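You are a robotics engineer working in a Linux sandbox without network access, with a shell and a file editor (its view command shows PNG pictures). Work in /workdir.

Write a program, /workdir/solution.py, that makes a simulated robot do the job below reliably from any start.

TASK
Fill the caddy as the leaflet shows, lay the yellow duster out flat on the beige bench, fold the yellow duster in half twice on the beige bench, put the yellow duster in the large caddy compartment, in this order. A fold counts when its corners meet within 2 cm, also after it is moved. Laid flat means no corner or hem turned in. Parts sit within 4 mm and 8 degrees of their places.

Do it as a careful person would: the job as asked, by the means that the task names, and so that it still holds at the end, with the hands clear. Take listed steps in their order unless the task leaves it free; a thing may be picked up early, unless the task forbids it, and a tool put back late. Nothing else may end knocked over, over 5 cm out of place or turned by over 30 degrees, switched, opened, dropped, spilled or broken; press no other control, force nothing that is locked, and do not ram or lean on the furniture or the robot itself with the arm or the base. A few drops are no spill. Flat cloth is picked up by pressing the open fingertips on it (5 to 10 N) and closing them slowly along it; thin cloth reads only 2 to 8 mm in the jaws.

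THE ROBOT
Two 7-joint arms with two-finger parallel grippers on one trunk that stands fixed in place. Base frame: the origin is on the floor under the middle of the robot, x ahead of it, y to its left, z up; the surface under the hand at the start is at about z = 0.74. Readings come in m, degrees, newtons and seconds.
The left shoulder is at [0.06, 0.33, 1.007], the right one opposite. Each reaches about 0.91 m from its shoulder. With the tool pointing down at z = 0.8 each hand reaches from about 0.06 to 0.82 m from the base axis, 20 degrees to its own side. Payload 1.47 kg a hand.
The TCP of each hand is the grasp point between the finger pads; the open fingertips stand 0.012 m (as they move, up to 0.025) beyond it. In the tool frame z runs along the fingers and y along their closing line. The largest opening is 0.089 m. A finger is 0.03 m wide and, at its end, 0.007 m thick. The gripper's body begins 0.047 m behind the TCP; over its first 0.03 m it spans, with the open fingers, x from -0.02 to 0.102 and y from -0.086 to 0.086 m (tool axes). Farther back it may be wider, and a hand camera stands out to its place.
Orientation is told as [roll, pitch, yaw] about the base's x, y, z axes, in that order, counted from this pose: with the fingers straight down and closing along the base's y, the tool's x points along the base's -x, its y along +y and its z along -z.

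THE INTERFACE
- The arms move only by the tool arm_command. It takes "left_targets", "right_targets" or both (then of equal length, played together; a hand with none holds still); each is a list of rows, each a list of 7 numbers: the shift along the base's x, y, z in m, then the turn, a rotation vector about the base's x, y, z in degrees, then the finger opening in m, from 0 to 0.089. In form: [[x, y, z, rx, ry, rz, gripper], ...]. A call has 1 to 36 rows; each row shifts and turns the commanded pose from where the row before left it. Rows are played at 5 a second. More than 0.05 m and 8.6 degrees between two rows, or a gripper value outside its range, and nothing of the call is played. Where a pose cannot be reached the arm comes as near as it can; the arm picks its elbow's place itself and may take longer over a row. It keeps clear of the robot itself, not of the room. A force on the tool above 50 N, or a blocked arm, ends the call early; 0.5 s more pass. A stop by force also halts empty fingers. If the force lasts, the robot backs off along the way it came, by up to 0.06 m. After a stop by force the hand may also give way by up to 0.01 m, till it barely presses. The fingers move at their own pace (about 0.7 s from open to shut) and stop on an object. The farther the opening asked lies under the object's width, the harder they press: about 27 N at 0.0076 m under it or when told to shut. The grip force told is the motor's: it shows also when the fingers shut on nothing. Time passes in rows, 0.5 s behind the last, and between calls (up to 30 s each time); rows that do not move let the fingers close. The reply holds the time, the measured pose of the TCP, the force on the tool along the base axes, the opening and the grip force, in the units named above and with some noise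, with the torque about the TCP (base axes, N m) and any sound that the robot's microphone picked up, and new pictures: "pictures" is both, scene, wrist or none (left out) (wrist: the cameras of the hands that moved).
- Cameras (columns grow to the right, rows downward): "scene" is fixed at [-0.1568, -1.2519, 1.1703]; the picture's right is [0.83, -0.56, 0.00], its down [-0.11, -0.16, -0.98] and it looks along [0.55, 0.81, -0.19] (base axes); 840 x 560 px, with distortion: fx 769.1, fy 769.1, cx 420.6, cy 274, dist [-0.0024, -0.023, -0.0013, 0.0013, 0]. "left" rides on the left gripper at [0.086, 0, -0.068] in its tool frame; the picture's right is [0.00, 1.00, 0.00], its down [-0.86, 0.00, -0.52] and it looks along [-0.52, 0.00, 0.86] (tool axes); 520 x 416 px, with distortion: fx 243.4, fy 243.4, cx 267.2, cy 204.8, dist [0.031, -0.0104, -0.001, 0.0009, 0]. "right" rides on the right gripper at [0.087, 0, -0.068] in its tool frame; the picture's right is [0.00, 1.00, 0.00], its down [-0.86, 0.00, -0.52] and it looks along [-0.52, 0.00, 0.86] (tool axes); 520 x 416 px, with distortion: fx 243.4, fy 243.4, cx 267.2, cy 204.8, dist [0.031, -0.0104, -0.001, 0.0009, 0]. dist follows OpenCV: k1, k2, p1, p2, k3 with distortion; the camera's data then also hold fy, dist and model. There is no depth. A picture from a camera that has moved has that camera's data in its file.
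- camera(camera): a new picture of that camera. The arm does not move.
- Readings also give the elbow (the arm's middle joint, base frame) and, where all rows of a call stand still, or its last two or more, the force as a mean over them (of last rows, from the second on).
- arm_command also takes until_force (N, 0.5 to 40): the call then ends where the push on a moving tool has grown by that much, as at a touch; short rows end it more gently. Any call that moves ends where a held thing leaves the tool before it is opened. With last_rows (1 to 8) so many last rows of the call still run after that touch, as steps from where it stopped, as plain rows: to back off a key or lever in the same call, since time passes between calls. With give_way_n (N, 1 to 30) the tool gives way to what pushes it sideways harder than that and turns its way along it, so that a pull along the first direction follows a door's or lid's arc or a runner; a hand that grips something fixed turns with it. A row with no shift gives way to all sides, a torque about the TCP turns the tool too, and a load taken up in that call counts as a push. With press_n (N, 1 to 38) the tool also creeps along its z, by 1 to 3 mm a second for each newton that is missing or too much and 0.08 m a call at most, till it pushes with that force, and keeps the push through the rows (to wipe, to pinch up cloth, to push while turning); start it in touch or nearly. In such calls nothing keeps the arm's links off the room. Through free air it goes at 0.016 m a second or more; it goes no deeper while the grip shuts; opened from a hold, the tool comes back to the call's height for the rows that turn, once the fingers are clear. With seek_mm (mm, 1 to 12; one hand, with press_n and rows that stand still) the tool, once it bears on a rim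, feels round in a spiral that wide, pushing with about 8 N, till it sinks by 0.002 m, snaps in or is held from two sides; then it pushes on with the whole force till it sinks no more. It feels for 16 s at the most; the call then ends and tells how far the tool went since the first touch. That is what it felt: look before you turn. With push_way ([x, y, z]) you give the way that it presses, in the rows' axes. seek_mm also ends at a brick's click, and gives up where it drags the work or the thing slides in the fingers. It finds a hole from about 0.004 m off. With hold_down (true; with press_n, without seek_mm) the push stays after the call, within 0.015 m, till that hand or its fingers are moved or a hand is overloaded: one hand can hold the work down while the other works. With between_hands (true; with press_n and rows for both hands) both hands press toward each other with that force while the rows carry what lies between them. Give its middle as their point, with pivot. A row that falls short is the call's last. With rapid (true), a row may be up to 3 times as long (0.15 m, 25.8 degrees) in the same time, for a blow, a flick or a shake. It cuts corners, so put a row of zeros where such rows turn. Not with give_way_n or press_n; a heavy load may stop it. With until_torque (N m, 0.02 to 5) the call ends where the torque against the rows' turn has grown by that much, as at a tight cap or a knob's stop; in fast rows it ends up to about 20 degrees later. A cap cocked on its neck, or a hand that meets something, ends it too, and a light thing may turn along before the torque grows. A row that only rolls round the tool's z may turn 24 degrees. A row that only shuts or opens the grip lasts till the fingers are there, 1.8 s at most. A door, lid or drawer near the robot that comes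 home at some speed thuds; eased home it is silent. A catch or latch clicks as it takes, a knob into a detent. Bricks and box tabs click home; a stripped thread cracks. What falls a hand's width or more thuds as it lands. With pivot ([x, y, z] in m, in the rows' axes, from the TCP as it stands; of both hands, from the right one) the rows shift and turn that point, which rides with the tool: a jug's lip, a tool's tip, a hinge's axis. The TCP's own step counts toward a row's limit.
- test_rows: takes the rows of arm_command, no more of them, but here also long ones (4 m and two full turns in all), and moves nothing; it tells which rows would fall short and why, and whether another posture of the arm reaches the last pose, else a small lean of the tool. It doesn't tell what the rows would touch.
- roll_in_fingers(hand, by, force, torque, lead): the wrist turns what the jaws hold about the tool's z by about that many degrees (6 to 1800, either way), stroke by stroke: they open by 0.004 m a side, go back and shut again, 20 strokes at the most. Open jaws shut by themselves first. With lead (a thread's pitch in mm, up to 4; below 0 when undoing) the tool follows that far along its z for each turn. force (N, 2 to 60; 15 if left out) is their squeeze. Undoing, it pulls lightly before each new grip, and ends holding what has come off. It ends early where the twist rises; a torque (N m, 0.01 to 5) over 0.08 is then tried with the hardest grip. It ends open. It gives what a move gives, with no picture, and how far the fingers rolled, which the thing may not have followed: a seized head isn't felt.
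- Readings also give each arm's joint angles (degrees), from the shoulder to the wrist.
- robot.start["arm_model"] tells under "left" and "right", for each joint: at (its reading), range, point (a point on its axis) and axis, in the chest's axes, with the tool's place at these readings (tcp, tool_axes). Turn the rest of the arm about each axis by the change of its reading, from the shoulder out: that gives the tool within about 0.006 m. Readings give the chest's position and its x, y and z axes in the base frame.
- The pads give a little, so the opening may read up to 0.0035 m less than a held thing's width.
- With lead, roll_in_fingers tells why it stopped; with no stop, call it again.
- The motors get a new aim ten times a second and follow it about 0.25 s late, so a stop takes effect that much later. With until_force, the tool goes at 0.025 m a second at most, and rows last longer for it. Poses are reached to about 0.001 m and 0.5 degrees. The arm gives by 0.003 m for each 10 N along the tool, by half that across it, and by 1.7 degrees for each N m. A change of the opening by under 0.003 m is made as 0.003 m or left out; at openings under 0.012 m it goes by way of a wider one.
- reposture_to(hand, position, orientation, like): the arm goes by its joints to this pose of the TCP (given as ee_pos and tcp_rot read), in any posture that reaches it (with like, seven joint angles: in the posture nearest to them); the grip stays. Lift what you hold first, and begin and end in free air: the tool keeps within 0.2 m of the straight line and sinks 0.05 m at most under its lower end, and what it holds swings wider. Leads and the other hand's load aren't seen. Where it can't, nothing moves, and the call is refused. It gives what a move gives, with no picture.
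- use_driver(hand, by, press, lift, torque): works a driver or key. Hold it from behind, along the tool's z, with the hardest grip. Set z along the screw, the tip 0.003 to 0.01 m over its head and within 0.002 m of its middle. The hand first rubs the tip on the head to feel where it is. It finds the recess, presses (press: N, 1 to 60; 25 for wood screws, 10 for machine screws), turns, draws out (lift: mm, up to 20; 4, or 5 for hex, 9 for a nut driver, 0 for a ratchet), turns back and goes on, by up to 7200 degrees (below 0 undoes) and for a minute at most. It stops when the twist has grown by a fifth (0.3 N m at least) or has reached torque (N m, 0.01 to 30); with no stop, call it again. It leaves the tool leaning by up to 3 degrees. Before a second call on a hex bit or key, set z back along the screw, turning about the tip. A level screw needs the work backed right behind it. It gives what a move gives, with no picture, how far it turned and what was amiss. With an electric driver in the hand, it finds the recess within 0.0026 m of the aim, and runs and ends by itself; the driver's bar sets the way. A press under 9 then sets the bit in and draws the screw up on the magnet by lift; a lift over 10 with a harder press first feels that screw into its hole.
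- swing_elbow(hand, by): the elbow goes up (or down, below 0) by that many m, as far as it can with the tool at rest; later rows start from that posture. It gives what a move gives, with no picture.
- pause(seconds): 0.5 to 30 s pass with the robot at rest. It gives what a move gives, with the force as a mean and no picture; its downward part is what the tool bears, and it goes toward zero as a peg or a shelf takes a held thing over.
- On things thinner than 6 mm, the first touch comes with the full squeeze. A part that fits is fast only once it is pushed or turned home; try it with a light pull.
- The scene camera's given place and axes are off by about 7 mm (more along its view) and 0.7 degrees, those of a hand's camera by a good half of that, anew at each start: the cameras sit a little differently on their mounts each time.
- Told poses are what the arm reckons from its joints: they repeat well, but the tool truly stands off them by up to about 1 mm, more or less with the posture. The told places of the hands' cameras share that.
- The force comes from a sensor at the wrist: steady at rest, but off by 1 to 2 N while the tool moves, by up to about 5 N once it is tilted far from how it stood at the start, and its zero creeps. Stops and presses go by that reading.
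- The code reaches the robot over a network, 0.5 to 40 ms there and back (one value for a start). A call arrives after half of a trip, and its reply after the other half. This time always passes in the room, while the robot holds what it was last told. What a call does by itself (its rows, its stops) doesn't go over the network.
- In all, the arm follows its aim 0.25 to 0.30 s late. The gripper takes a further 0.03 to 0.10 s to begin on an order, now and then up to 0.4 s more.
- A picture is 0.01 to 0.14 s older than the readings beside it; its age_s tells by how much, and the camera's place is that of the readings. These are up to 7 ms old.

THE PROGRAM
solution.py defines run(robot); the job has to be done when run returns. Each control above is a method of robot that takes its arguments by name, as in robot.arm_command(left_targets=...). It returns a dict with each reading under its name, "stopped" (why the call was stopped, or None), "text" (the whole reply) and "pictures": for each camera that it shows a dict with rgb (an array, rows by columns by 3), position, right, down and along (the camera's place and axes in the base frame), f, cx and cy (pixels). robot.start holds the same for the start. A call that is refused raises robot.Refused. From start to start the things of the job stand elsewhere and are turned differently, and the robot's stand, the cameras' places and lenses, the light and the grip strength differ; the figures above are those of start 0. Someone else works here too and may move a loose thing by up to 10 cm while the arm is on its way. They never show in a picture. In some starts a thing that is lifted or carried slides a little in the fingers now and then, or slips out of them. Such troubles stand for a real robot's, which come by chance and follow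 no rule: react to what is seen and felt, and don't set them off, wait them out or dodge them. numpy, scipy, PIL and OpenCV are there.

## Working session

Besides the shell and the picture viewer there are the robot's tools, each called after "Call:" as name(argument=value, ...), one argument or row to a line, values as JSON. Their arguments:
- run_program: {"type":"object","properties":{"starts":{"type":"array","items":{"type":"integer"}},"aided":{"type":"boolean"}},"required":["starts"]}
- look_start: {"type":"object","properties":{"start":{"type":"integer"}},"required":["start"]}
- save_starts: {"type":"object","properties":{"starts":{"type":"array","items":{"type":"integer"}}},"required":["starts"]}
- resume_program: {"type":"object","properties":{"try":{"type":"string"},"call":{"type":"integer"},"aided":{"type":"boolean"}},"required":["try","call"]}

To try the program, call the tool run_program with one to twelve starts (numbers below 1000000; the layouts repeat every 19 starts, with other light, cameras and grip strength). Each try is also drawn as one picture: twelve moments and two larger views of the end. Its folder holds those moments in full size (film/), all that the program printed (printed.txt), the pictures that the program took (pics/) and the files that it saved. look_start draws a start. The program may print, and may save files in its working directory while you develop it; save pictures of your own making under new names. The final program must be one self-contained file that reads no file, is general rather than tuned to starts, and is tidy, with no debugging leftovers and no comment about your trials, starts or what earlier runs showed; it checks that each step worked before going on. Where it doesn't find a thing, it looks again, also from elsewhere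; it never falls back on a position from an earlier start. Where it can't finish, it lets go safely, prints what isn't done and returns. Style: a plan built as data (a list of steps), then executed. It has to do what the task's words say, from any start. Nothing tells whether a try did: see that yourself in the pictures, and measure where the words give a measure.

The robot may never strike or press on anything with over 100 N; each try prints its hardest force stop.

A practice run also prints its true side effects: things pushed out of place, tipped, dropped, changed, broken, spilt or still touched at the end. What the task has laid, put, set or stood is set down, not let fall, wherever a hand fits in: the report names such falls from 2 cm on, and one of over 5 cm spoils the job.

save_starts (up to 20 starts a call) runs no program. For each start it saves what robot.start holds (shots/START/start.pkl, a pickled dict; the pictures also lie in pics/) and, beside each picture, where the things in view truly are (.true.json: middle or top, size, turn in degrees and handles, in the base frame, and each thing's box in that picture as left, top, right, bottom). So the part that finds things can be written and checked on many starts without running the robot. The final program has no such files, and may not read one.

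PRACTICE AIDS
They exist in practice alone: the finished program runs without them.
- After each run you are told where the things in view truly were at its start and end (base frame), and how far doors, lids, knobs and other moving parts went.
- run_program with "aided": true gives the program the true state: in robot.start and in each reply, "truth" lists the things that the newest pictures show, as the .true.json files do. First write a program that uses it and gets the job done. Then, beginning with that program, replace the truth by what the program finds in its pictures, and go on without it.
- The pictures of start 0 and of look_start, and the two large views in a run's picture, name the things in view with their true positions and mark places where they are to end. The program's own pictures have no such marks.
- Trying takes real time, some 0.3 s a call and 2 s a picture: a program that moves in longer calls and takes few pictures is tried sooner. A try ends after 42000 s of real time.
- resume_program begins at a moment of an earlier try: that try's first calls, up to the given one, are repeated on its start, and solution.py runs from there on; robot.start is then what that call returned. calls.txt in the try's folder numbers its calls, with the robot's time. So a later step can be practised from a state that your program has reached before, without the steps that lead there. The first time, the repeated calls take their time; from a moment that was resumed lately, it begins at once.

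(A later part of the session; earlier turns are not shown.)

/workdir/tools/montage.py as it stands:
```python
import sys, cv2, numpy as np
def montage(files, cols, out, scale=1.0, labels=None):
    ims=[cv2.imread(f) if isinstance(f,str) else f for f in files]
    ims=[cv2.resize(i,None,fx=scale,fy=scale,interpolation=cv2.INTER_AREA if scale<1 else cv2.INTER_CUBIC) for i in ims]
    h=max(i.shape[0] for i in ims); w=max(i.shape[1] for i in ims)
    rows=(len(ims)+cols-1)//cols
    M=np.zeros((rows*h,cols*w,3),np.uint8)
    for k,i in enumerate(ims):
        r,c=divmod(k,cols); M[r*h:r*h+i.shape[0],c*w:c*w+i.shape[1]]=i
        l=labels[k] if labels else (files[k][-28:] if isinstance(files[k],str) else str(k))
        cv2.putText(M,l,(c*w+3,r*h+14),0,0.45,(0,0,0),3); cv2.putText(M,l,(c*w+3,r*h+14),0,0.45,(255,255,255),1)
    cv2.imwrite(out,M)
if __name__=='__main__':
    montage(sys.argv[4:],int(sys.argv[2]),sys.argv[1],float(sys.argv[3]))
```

View /workdir/viz/m2.png

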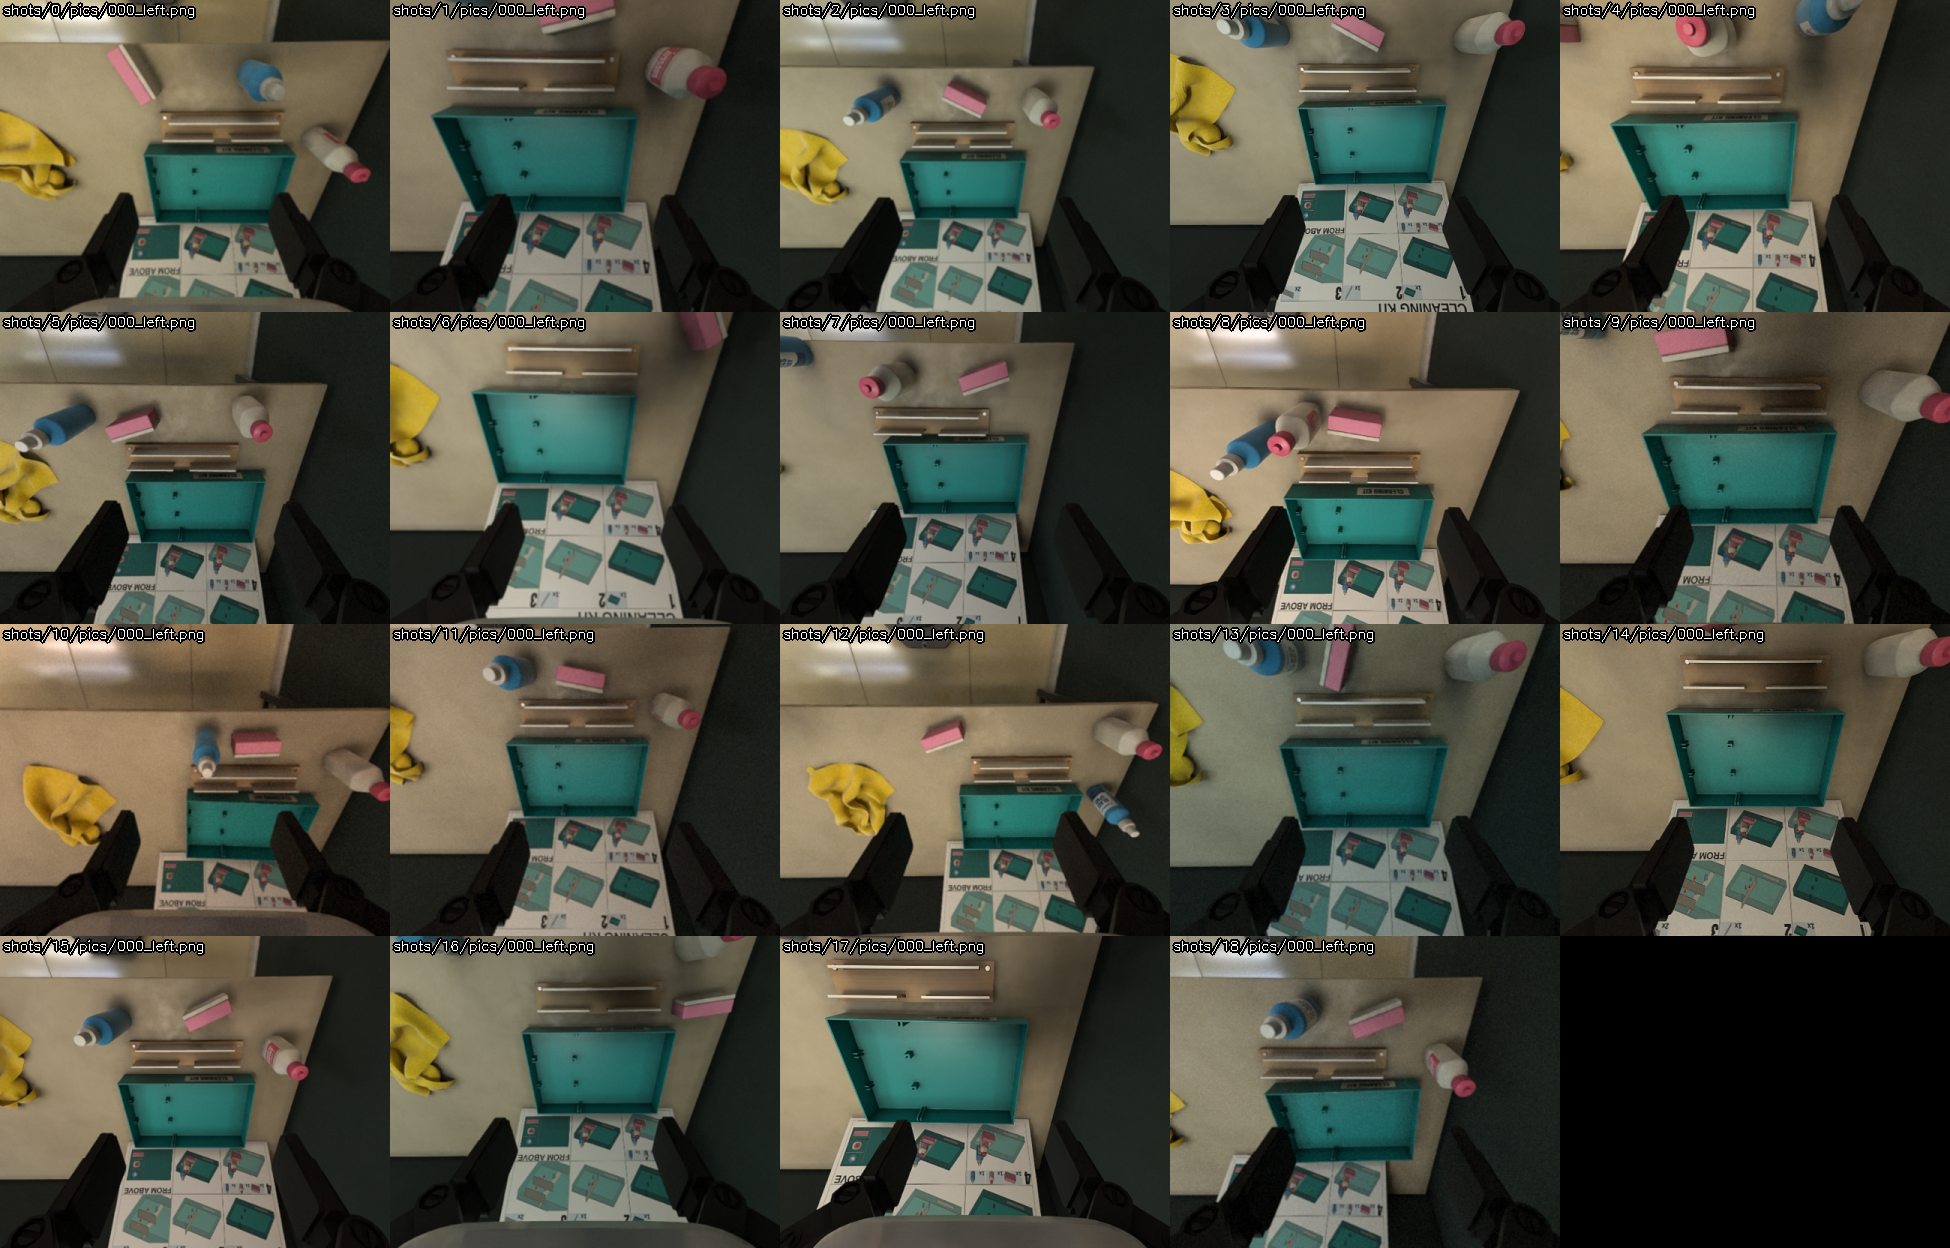

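View /workdir/viz/m3.png

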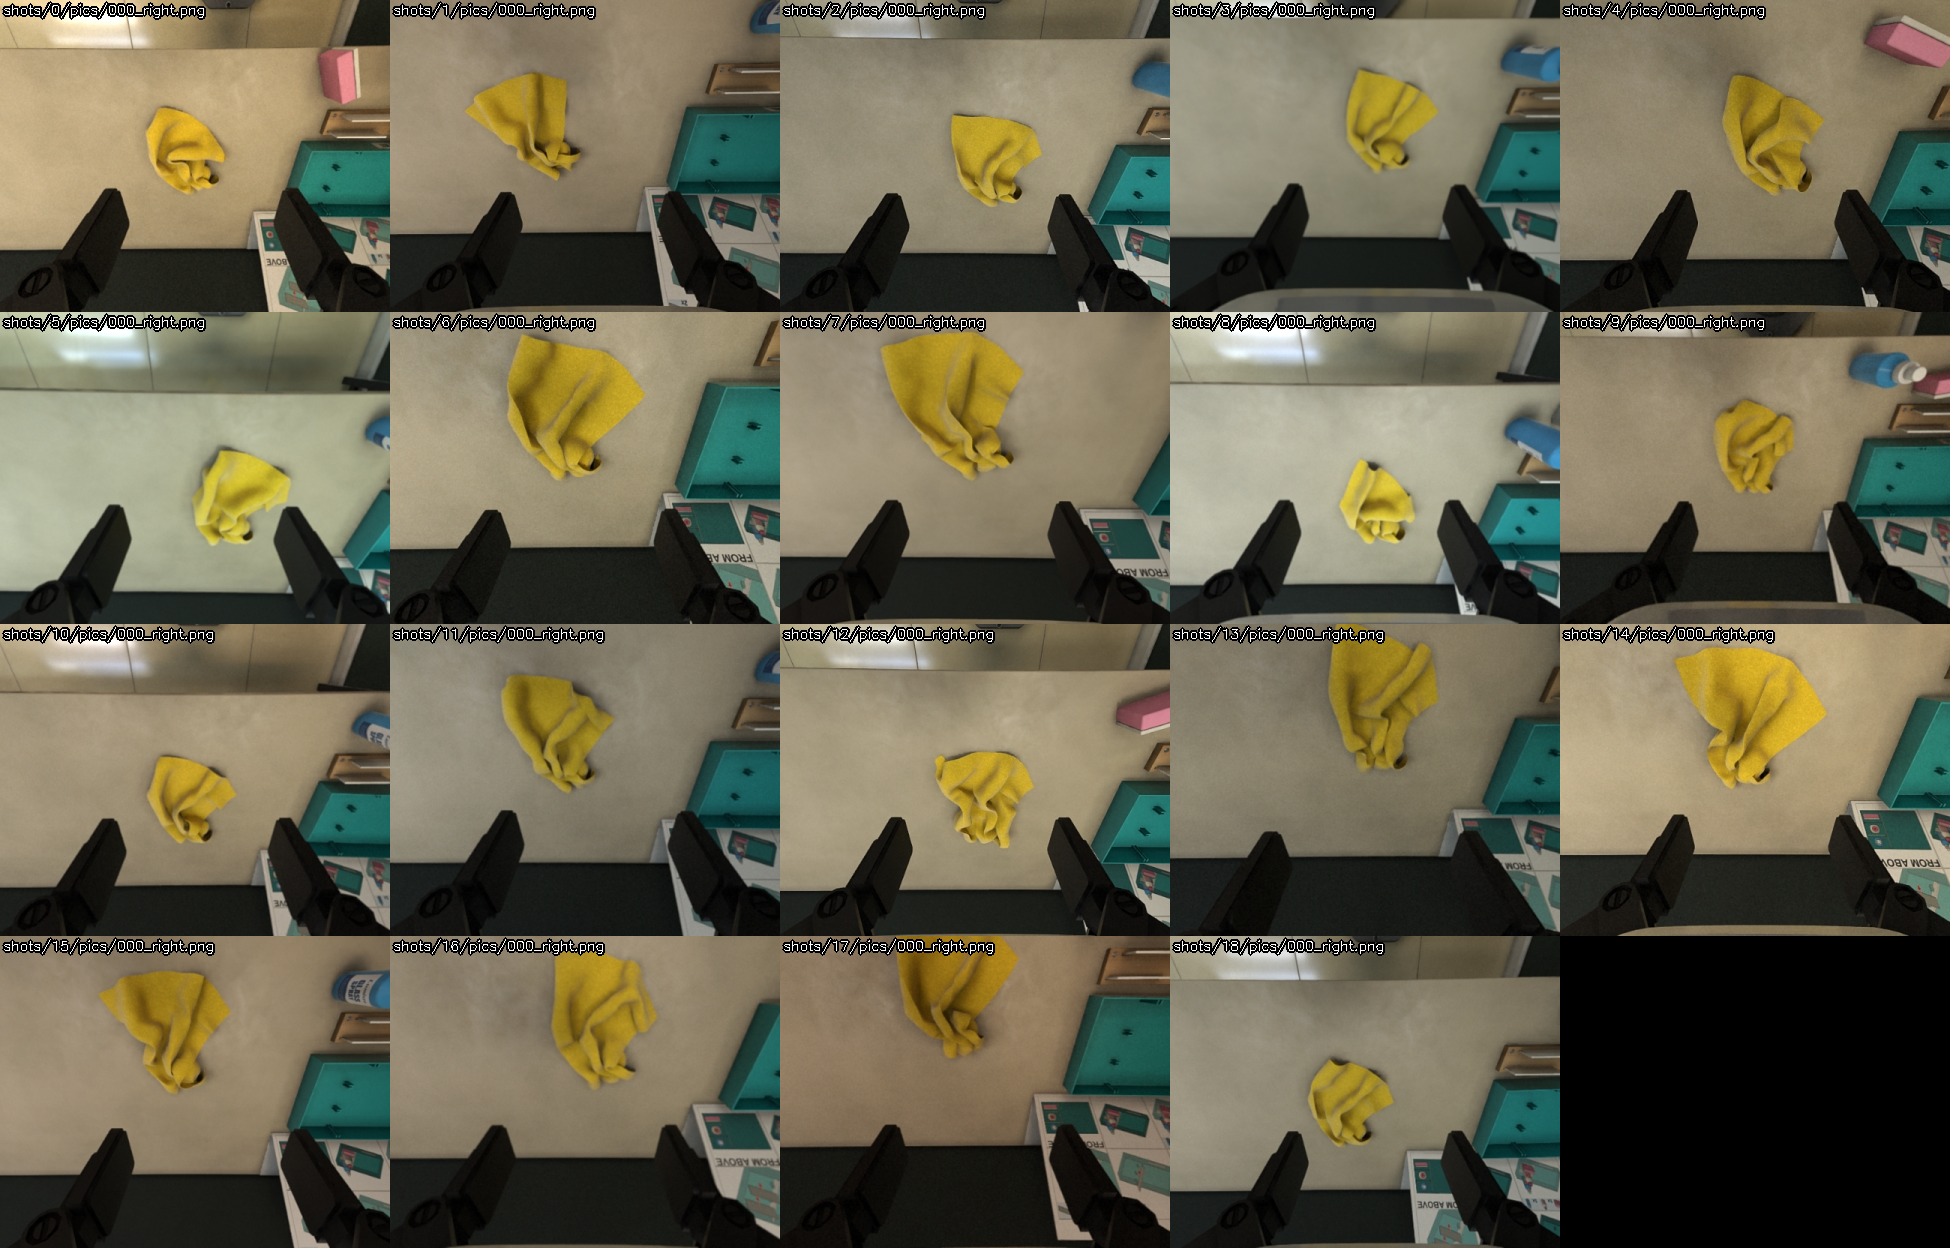

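```bash
cd /workdir; mkdir -p dev; cat > dev/explore_base.py <<'E'
import math, time, pickle, os
import numpy as np, cv2
from scipy.spatial.transform import Rotation as Rot
R0=np.diag([-1.,1.,-1.])
def rpy(r,p,y): return Rot.from_euler('xyz',[r,p,y],degrees=True).as_matrix()@R0
class Bot:
    def __init__(s,robot):
        s.r=robot; s.last=robot.start; s.n=0
        s.p={h:np.array(s.last[h+'_ee_pos']) for h in('left','right')}
        s.R={h:rpy(*s.last[h+'_tcp_rot']) for h in('left','right')}
        s.g={h:0.089 for h in s.p}
    def sync(s,h):
        s.p[h]=np.array(s.last[h+'_ee_pos']); s.R[h]=rpy(*s.last[h+'_tcp_rot'])
    def go(s,h,p=None,R=None,g=None,step=0.04,turn=8.0,**kw):
        p=s.p[h] if p is None else np.array(p,float); R=s.R[h] if R is None else R; g=s.g[h] if g is None else g
        d=p-s.p[h]; w=Rot.from_matrix(R@s.R[h].T).as_rotvec(degrees=True)
        n=max(1,int(math.ceil(max(np.linalg.norm(d)/step,np.linalg.norm(w)/turn))))
        rows=[list(map(float,[*(d/n),*(w/n),g]))]*n
        while rows:
            s.last=s.r.arm_command(**{h+'_targets':rows[:36]},**kw); rows=rows[36:]
            if s.last['stopped']: break
        s.p[h]=p; s.R[h]=R; s.g[h]=g
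        e=np.array(s.last[h+'_ee_pos'])-p
        if s.last['stopped'] or np.linalg.norm(e)>0.003: print('MOVE',h,p.round(3),e.round(4),s.last['stopped'])
        if s.last['stopped']: s.sync(h)
        return s.last
    def shot(s,c,tag=''):
        r=s.r.camera(camera=c); s.n+=1
        pickle.dump(r,open(f'shot_{s.n:02d}_{c}_{tag}.pkl','wb'))
        return r
def thing(r,name): return [t for t in r['truth'] if t['name']==name]
E
cat dev/explore_base.py > solution.py; cat >> solution.py <<'E'
def run(robot):
    b=Bot(robot)
    T=robot.start['truth']; print(type(T)); 
    if isinstance(T,dict): print(T.keys())
    print(os.getcwd())
    c=np.array([0.52,0.41,0.74])
    t0=time.time()
    r=b.go('left',[0.48,0.41,1.02],rpy(0,-30,0)); print(r['text'], time.time()-t0)
    r=b.shot('left'); print(r.keys(), r['text'], time.time()-t0)
    for y in (0.55,0.41,0.27):
        for (x,z) in ((0.645,0.975),(0.60,0.875)):
            b.go('left',[x-0.05,y,z+0.03],rpy(0,-40,0))
            b.go('left',[x,y,z],rpy(0,-30,0)); b.shot('left')
            b.go('left',[x-0.05,y,z+0.03],rpy(0,-40,0))
    b.go('left',[0.50,0.41,0.98],rpy(0,25,0)); b.shot('left')
    b.go('left',[0.52,0.35,0.86],rpy(0,10,0)); b.shot('left')
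    b.go('left',[0.54,0.35,0.83],rpy(0,0,0)); b.shot('left')
    b.go('left',[0.45,0.38,0.90],rpy(0,0,0));
    b.go('left',[0.40,0.41,0.93],rpy(0,0,0)); b.shot('left')
    print(time.time()-t0)
E
```

```text
(no output)
```

Call:
run_program(
  starts=[1],
  aided=true,
)

```text
start 1: the program ran to its end; ended at 31 s after 35 calls; force stops 0; side effects: none; picture: runs/002_start1/film.png
truly, at the start (base frame, m): caddy middle [0.52, 0.41, 0.765], turned -90.0 degrees; long divider middle [0.344, 0.41, 0.765], turned -90.0 degrees; short divider middle [0.379, 0.476, 0.765], turned -90.0 degrees; short divider middle [0.379, 0.344, 0.765], turned -90.0 degrees; glass spray bottle middle [0.267, 0.348, 0.816], turned -33.0 degrees; cream cleaner bottle middle [0.355, 0.6, 0.811], turned -24.0 degrees; pink sponge middle [0.293, 0.475, 0.77], turned -78.0 degrees; yellow duster middle [0.482, -0.068, 0.754], its own corners [[0.515, 0.018, 0.741], [0.594, -0.031, 0.745], [0.425, -0.22, 0.741], [0.361, 0.004, 0.741]], 40% lying open; beige bench top [0.53, -0.28, 0.74], turned -90.0 degrees; large caddy compartment top [0.52, 0.464, 0.743], turned -90.0 degrees; leaflet middle [0.734, 0.41, 0.873], turned -90.0 degrees
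truly, at the end (base frame, m): caddy middle [0.52, 0.41, 0.765], turned -90.0 degrees; long divider middle [0.344, 0.41, 0.765], turned -90.0 degrees; short divider middle [0.379, 0.476, 0.765], turned -90.0 degrees; short divider middle [0.379, 0.344, 0.765], turned -90.0 degrees; glass spray bottle middle [0.267, 0.348, 0.816], turned -33.0 degrees; cream cleaner bottle middle [0.355, 0.6, 0.811], turned -24.0 degrees; pink sponge middle [0.293, 0.475, 0.77], turned -78.0 degrees; yellow duster middle [0.482, -0.068, 0.754], its own corners [[0.515, 0.018, 0.741], [0.594, -0.031, 0.745], [0.425, -0.22, 0.741], [0.361, 0.004, 0.741]], 40% lying open; beige bench top [0.53, -0.28, 0.74], turned -90.0 degrees; large caddy compartment top [0.52, 0.464, 0.743], turned -90.0 degrees; leaflet middle [0.734, 0.41, 0.873], turned -90.0 degrees
<class 'list'>
/workdir/runs/002_start1
clock: 1.4
left_ee_pos: [0.4803, 0.4101, 1.0197]
left_tcp_rot: [0.2, -30.0, 0.1]
left_wrist_force: [-0.3, -0.1, -0.2]
left_torque: [0.02, -0.05, 0.0]
left_grip_width: 0.0888
left_grip_force: 0.0
left_joint angles: [-39.0, -32.0, 24.2, 145.6, 32.8, 38.4, 143.8]
left_elbow: [-0.015, 0.2408, 1.2811]
right_ee_pos: [0.3881, 0.0506, 1.0616]
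right_tcp_rot: [0.0, 0.0, 0.1]
right_wrist_force: [0.2, 0.0, 0.0]
right_torque: [0.01, 0.04, -0.01]
right_grip_width: 0.0888
right_grip_force: 0.0
right_joint angles: [44.6, 4.6, 4.8, 96.0, -0.4, 79.4, -130.5]
right_elbow: [0.111, -0.2739, 1.2949]
left joints allow a turn about the tool's z of: [360.0, -50.0]
chest position: [-0.0003, -0.0, 1.0069]
chest axes: [[1.0, 0.0, 0.0001], [0.0, 1.0, 0.0], [-0.0001, 0.0, 1.0]] 0.7999780178070068
dict_keys(['stopped', 'text', 'taken', 'truth', 'pictures']) taken 1.303372859954834
25.191571950912476
```

```bash
cd /workdir; ls runs/002_start1 runs/002_start1/pics runs/002_start1/film; cat runs/002_start1/calls.txt | head -20; python3 tools/montage.py viz/m.png 3 1.25 $(ls runs/002_start1/pics/*left.png | head -12)
```

```text
runs/002_start1:
calls.txt
film
film.png
pics
printed.txt
shot_01_left_.pkl
shot_02_left_.pkl
shot_03_left_.pkl
shot_04_left_.pkl
shot_05_left_.pkl
shot_06_left_.pkl
shot_07_left_.pkl
shot_08_left_.pkl
shot_09_left_.pkl
shot_10_left_.pkl
shot_11_left_.pkl
solution.py

runs/002_start1/film:
00_0s.png
01_5s.png
02_5s.png
03_11s.png
04_11s.png
05_18s.png
06_18s.png
07_23s.png
08_23s.png
09_29s.png
10_29s.png
11_31s.png

runs/002_start1/pics:
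000_left.json
000_left.png
000_right.json
000_right.png
000_scene.json
000_scene.png
002_left.json
002_left.png
005_left.json
005_left.png
010_left.json
010_left.png
015_left.json
015_left.png
019_left.json
019_left.png
024_left.json
024_left.png
028_left.json
028_left.png
032_left.json
032_left.png
034_left.json
034_left.png
037_left.json
037_left.png
040_left.json
040_left.png
1 1.4 s arm_command
2 1.4 s camera
3 3.0 s arm_command
4 4.0 s arm_command
5 4.1 s camera
6 5.0 s arm_command
7 6.2 s arm_command
8 7.3 s arm_command
9 7.3 s camera
10 8.4 s arm_command
11 10.0 s arm_command
12 10.9 s arm_command
13 10.9 s camera
14 12.1 s arm_command
15 13.2 s arm_command
16 14.4 s arm_command
17 14.4 s camera
18 15.6 s arm_command
19 17.9 s arm_command
20 18.9 s arm_command
```

View /workdir/viz/m.png

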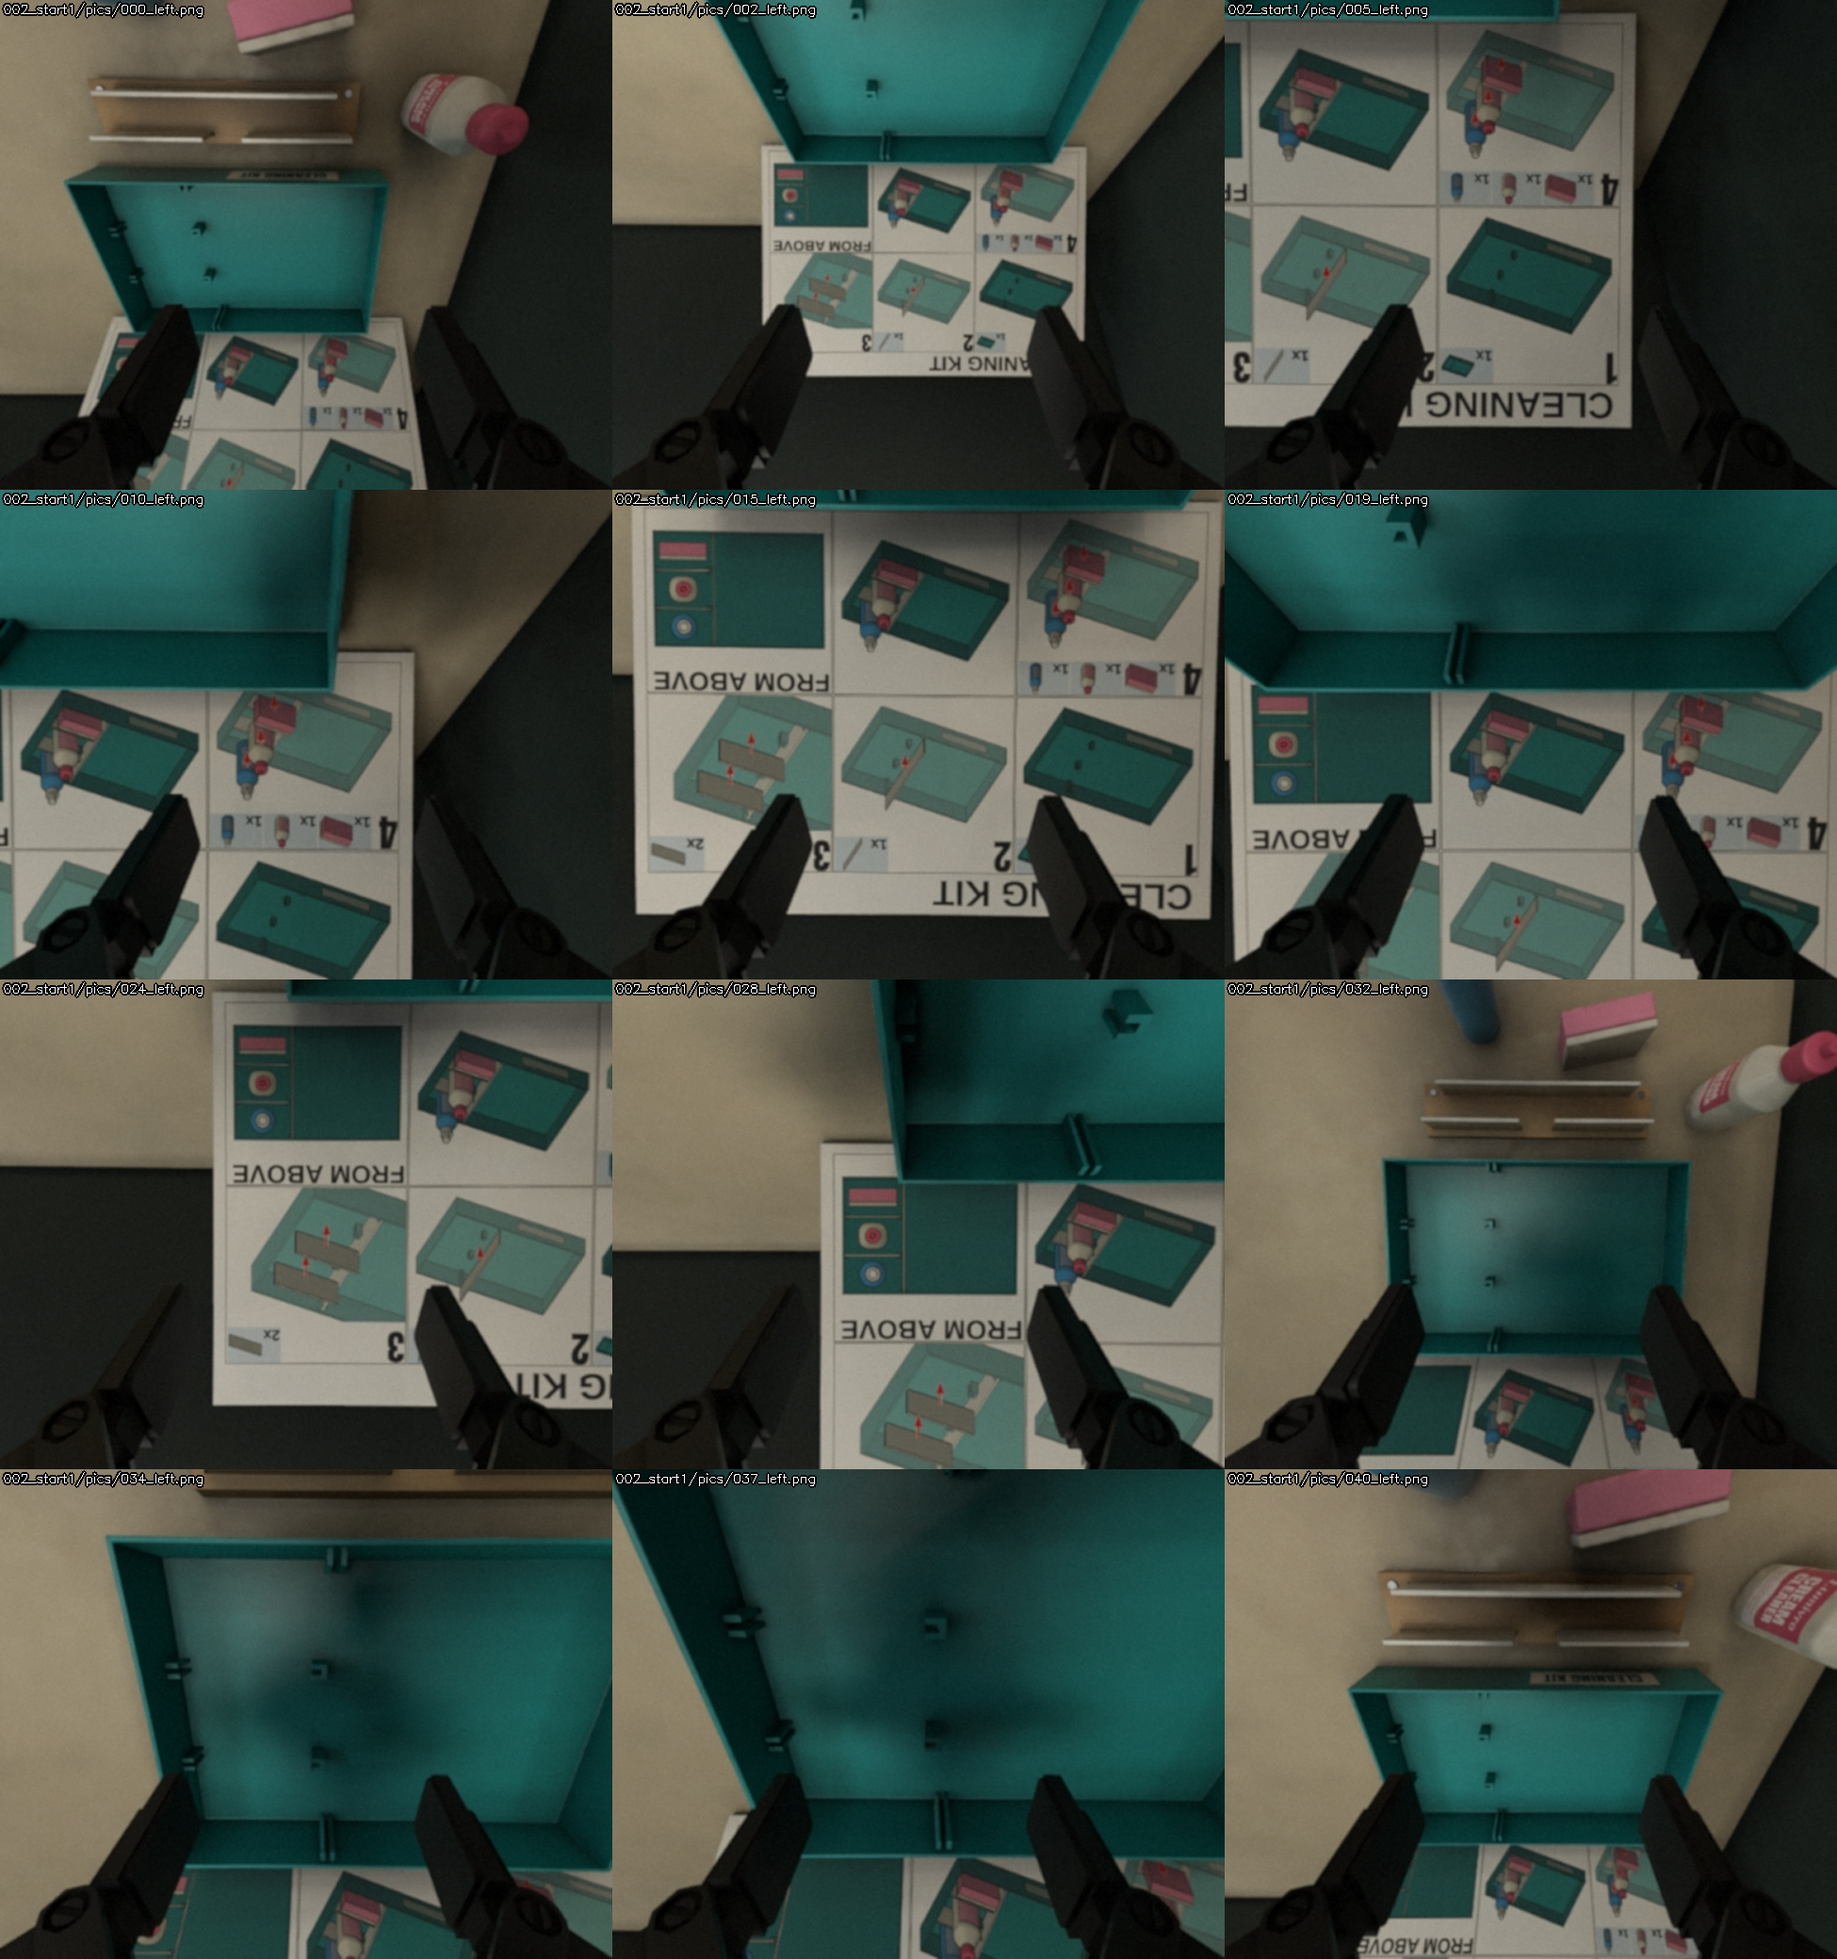

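```bash
cd /workdir; python3 - <<'E'
import cv2,numpy as np,sys
sys.path.insert(0,'tools')
from montage import montage
def z(f,x0,y0,x1,y1,s,rot=True):
    i=cv2.imread('runs/002_start1/pics/'+f)[y0:y1,x0:x1]
    i=cv2.resize(i,None,fx=s,fy=s,interpolation=cv2.INTER_CUBIC)
    i=np.clip(i.astype(float)*1.6,0,255).astype(np.uint8)
    return cv2.rotate(i,cv2.ROTATE_180) if rot else i
montage([z('024_left.png',185,20,355,150,4.5),z('015_left.png',185,10,515,180,2.4),z('037_left.png',60,90,320,340,3,False),z('034_left.png',110,40,330,340,2.5,False)],2,'viz/m.png')
E
```

```text
(no output)
```

View /workdir/viz/m.png

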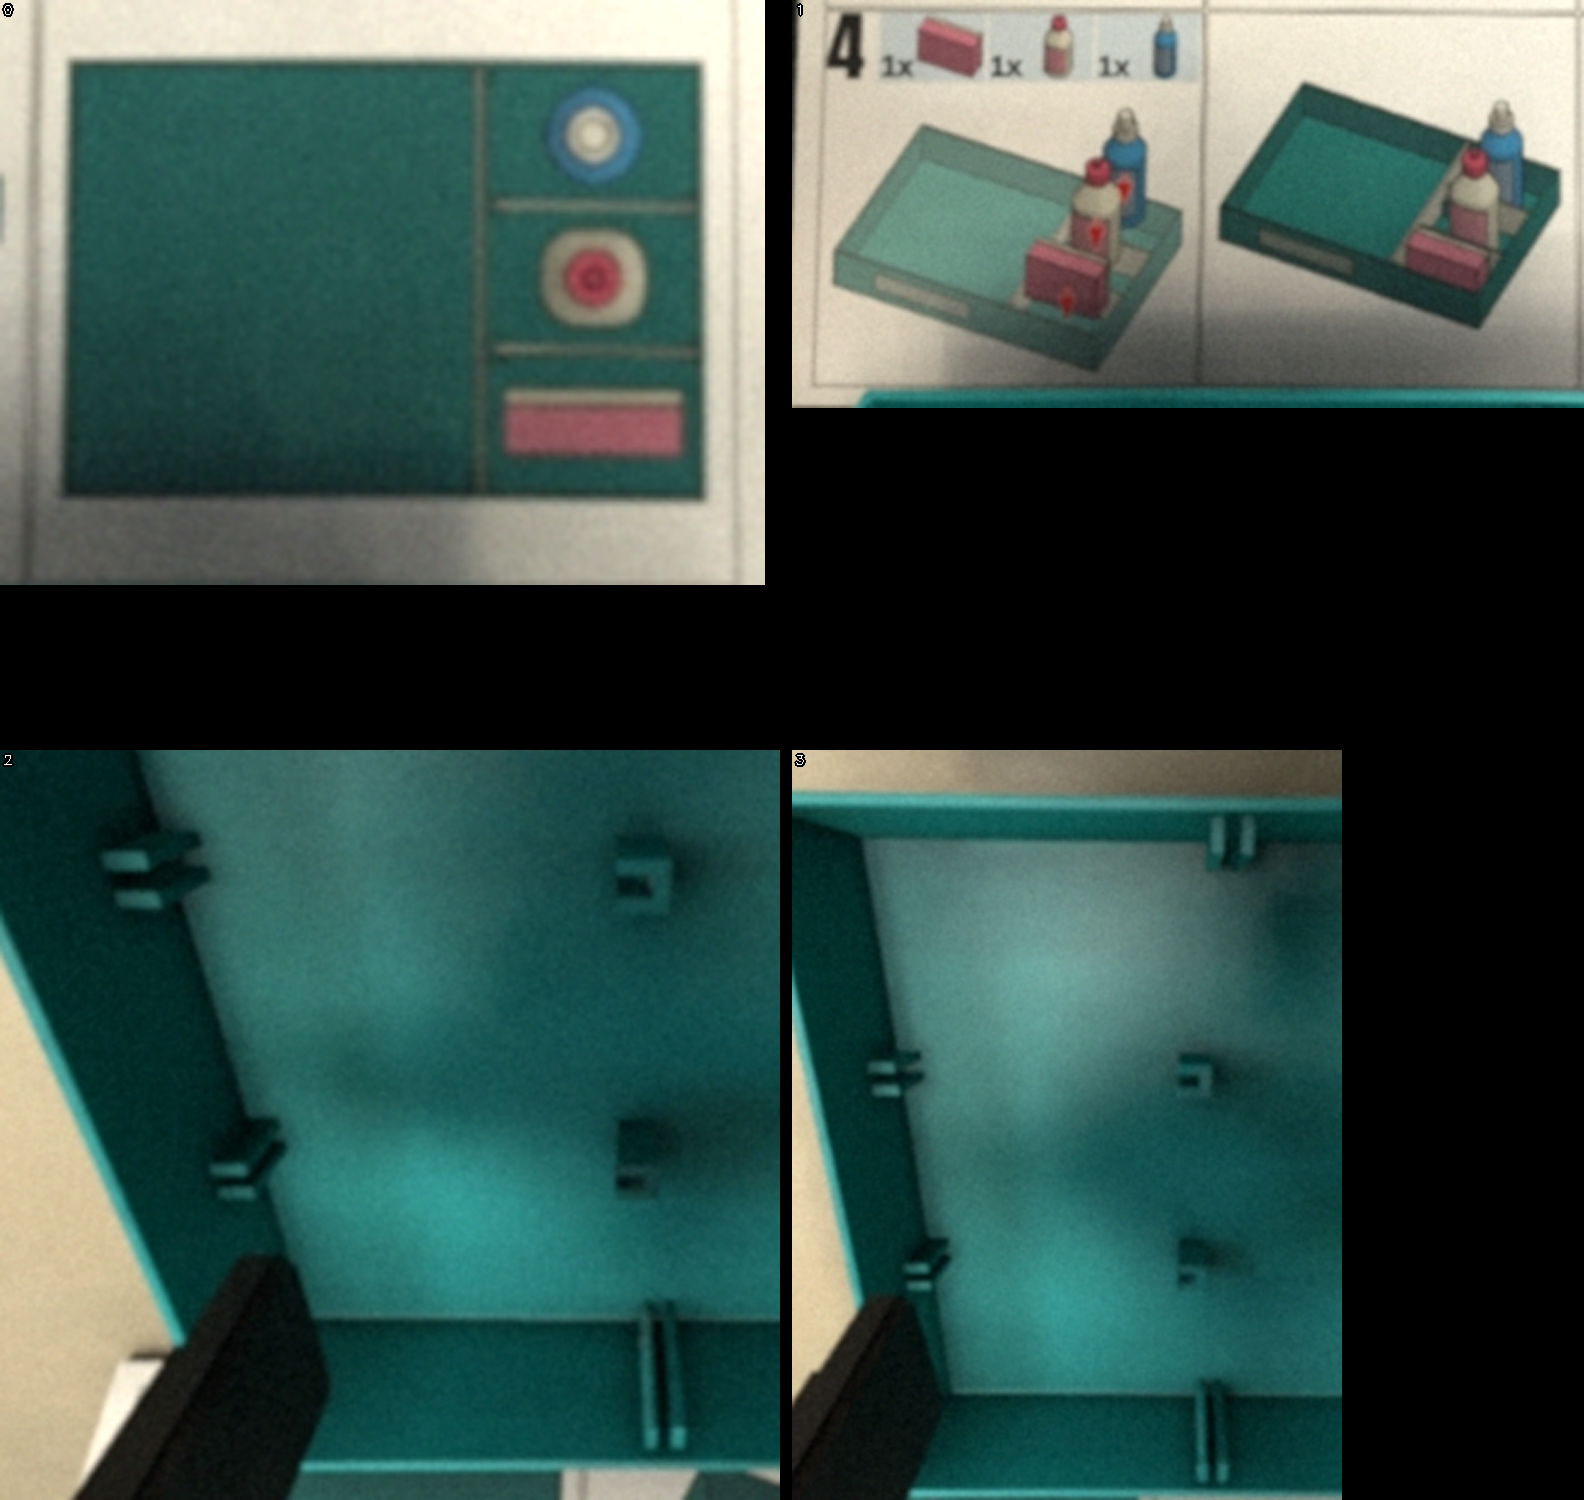

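View /workdir/runs/002_start1/film.png

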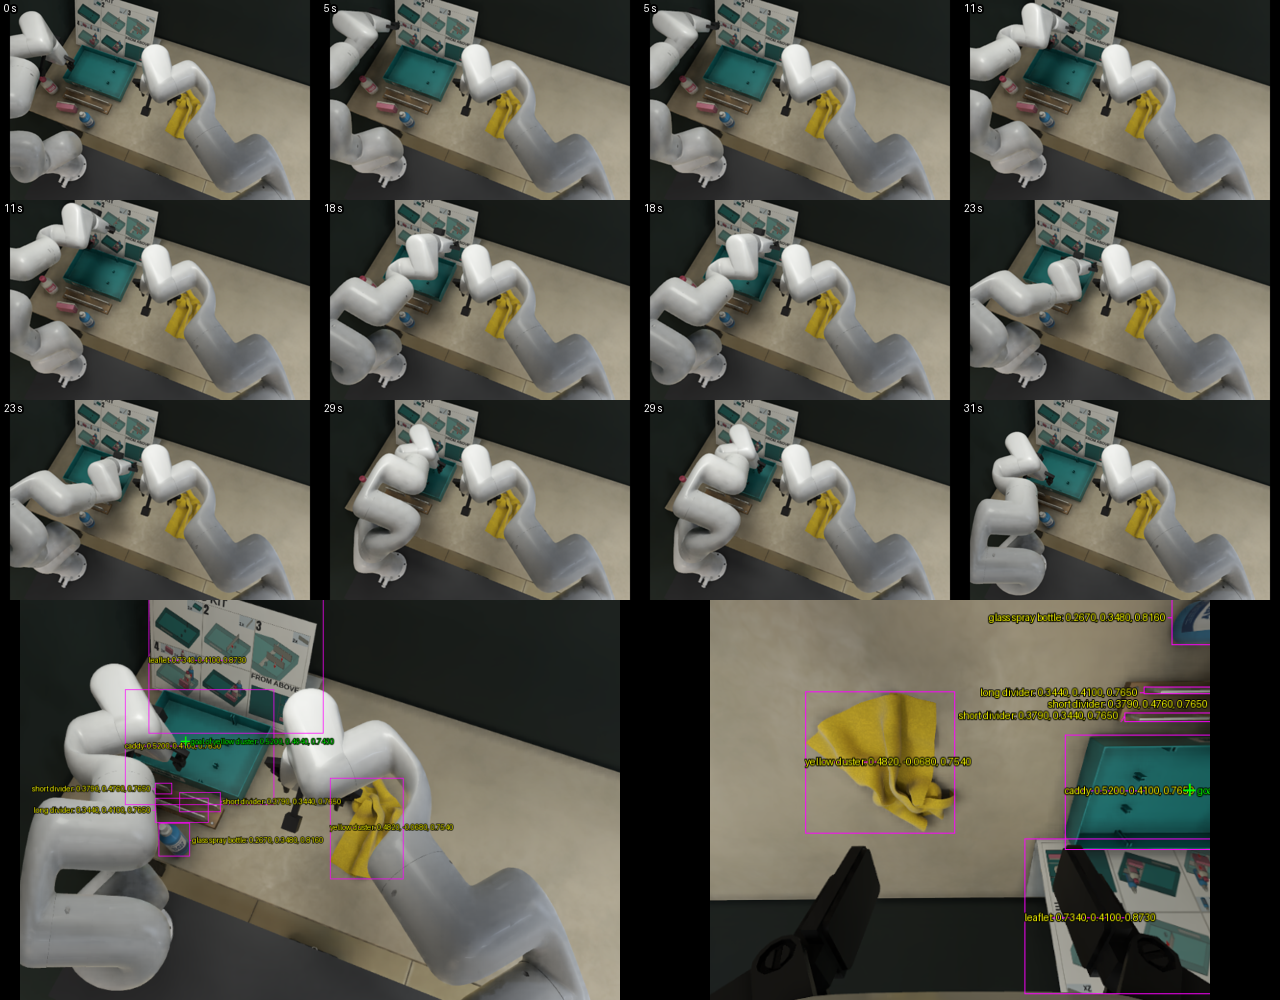

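```bash
cd /workdir; cat > dev/x0.py <<'E'
import math, time, pickle, os
import numpy as np, cv2
from scipy.spatial.transform import Rotation as Rot
np.set_printoptions(precision=4,suppress=True,linewidth=160)
R0=np.diag([-1.,1.,-1.])
def rpy(r,p,y): return Rot.from_euler('xyz',[r,p,y],degrees=True).as_matrix()@R0
def tip(g): return 0.012+math.sqrt(0.055**2-(0.035465-(0.089-g)/2)**2)-0.042039
def V(*a): return np.array(a,float)
H=('left','right')
class Bot:
    def __init__(s,robot):
        s.r=robot; s.last=robot.start; s.n=0; s.t0=time.time()
        s.g={h:0.089 for h in H}
        if 'left_ee_pos' not in s.last: s.last=robot.pause(seconds=0.5)
        for h in H:
            w=s.last[h+'_grip_width']; s.g[h]=0.0 if w<0.012 else min(w,0.089)
    def p(s,h): return np.array(s.last[h+'_ee_pos'])
    def R(s,h): return rpy(*s.last[h+'_tcp_rot'])
    def f(s,h): return np.array(s.last[h+'_wrist_force'])
    def w(s,h): return s.last[h+'_grip_width']
    def st(s,tag=''):
        print(f"[{s.last['clock']:.1f} {time.time()-s.t0:.0f}s] {tag}",*[f"{h[0]}:{s.p(h)} {s.last[h+'_tcp_rot']} F{s.f(h)} w{s.w(h)}" for h in H], s.last['stopped'] or '')
    def rows(s,rows,**kw):
        n=len(next(iter(rows.values())))
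        for i in range(0,n,36):
            s.last=s.r.arm_command(**{h+'_targets':[[float(x) for x in r] for r in v[i:i+36]] for h,v in rows.items()},**kw)
            if s.last['stopped']: break
        for h in rows: s.g[h]=rows[h][-1][6]
        return s.last
    def path(s,paths,step=0.04,turn=8.0,**kw):
        """paths: hand -> list of (p,R,g)"""
        cur={h:(s.p(h),s.R(h),s.g[h]) for h in paths}; rows={h:[] for h in paths}
        for k in range(len(next(iter(paths.values())))):
            seg={};n=1
            for h in paths:
                p,R,g=(list(paths[h][k])+[None,None])[:3]
                p=cur[h][0] if p is None else np.array(p,float); R=cur[h][1] if R is None else R; g=cur[h][2] if g is None else g
                d=p-cur[h][0]; w=Rot.from_matrix(R@cur[h][1].T).as_rotvec(degrees=True)
                n=max(n,int(math.ceil(max(np.linalg.norm(d)/step,np.linalg.norm(w)/turn)-1e-6)))
                seg[h]=(d,w,g); cur[h]=(p,R,g)
            for h in paths:
                d,w,g=seg[h]; rows[h]+=[[*(d/n),*(w/n),g]]*n
        s.rows(rows,**kw)
        for h in paths:
            e=s.p(h)-cur[h][0]
            if (s.last['stopped'] or np.linalg.norm(e)>0.003) and 'until_force' not in kw: print('MOVE',h,cur[h][0],e,s.last['stopped'])
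        return s.last
    def go(s,h,p=None,R=None,g=None,**kw): return s.path({h:[(p,R,g)]},**kw)
    def rel(s,h,d,g=None,**kw): return s.go(h,s.p(h)+np.array(d),None,g,**kw)
    def shot(s,c,tag=''):
        r=s.r.camera(camera=c); s.n+=1
        pickle.dump(r,open(f'shot_{s.n:02d}_{c}_{tag}.pkl','wb'))
        for t in r.get('truth',[]):
            if t['name']=='yellow duster': s.cloth=t; print('  shot',s.n,c,tag,'open',t['lies_open'],'top',t['top_z'],t['own_corners'])
        return r
    def pinch(s,hs,g0=0.04,force=7,n=8):
        for h in hs:
            s.rel(h,[0,0,-0.03],until_force=3,step=0.005); s.st('touch')
        s.rows({h:[[0,0,0,0,0,0,g0]]*3+[[0,0,0,0,0,0,g0*(1-(i+1)/n)] for i in range(n)]+[[0,0,0,0,0,0,0]]*2 for h in hs},press_n=force); s.st('pinch')
def thing(r,name): return [t for t in r['truth'] if t['name']==name]
E
cat > dev/e.py <<'E'
def run(robot):
    b=Bot(robot)
    C=np.array(thing(robot.start,'yellow duster')[0]['own_corners'])
    b.path({'left':[([0.40,0.25,1.05],rpy(0,0,0))],'right':[([0.45,-0.22,1.0],rpy(0,0,0))]})
    b.path({'left':[([0.40,0.04,1.0],rpy(0,0,-40))]})
    cen=C.mean(0)
    pr=C[2]+V(0.0,0.03,0); pl=C[3]+V(0.018,-0.018,0)
    b.path({'left':[([pl[0],pl[1],0.79],rpy(0,0,-40),0.04)],'right':[([pr[0],pr[1]-0.0,0.79],rpy(0,0,10),0.04)]}); b.st()
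    b.shot('left'); b.shot('right')
    b.pinch(H); print(b.last['text'])
    b.shot('left'); b.shot('right')
    b.path({h:[(b.p(h)+V(0,0,0.1),)] for h in H},step=0.02); b.st('lift')
    b.shot('left'); b.shot('right'); b.shot('scene')
    b.path({'left':[([0.5,0.02,1.12],)],'right':[([0.5,-0.2,1.12],)]},step=0.02); b.st('lift')
    b.shot('left'); b.shot('right'); b.shot('scene')
    for i in range(5):
        b.rel('right',[0,-0.01,0]); b.st('stretch')
    b.shot('left'); b.shot('right'); b.shot('scene')
E
cat dev/x0.py dev/e.py > solution.py
```

```text
(no output)
```

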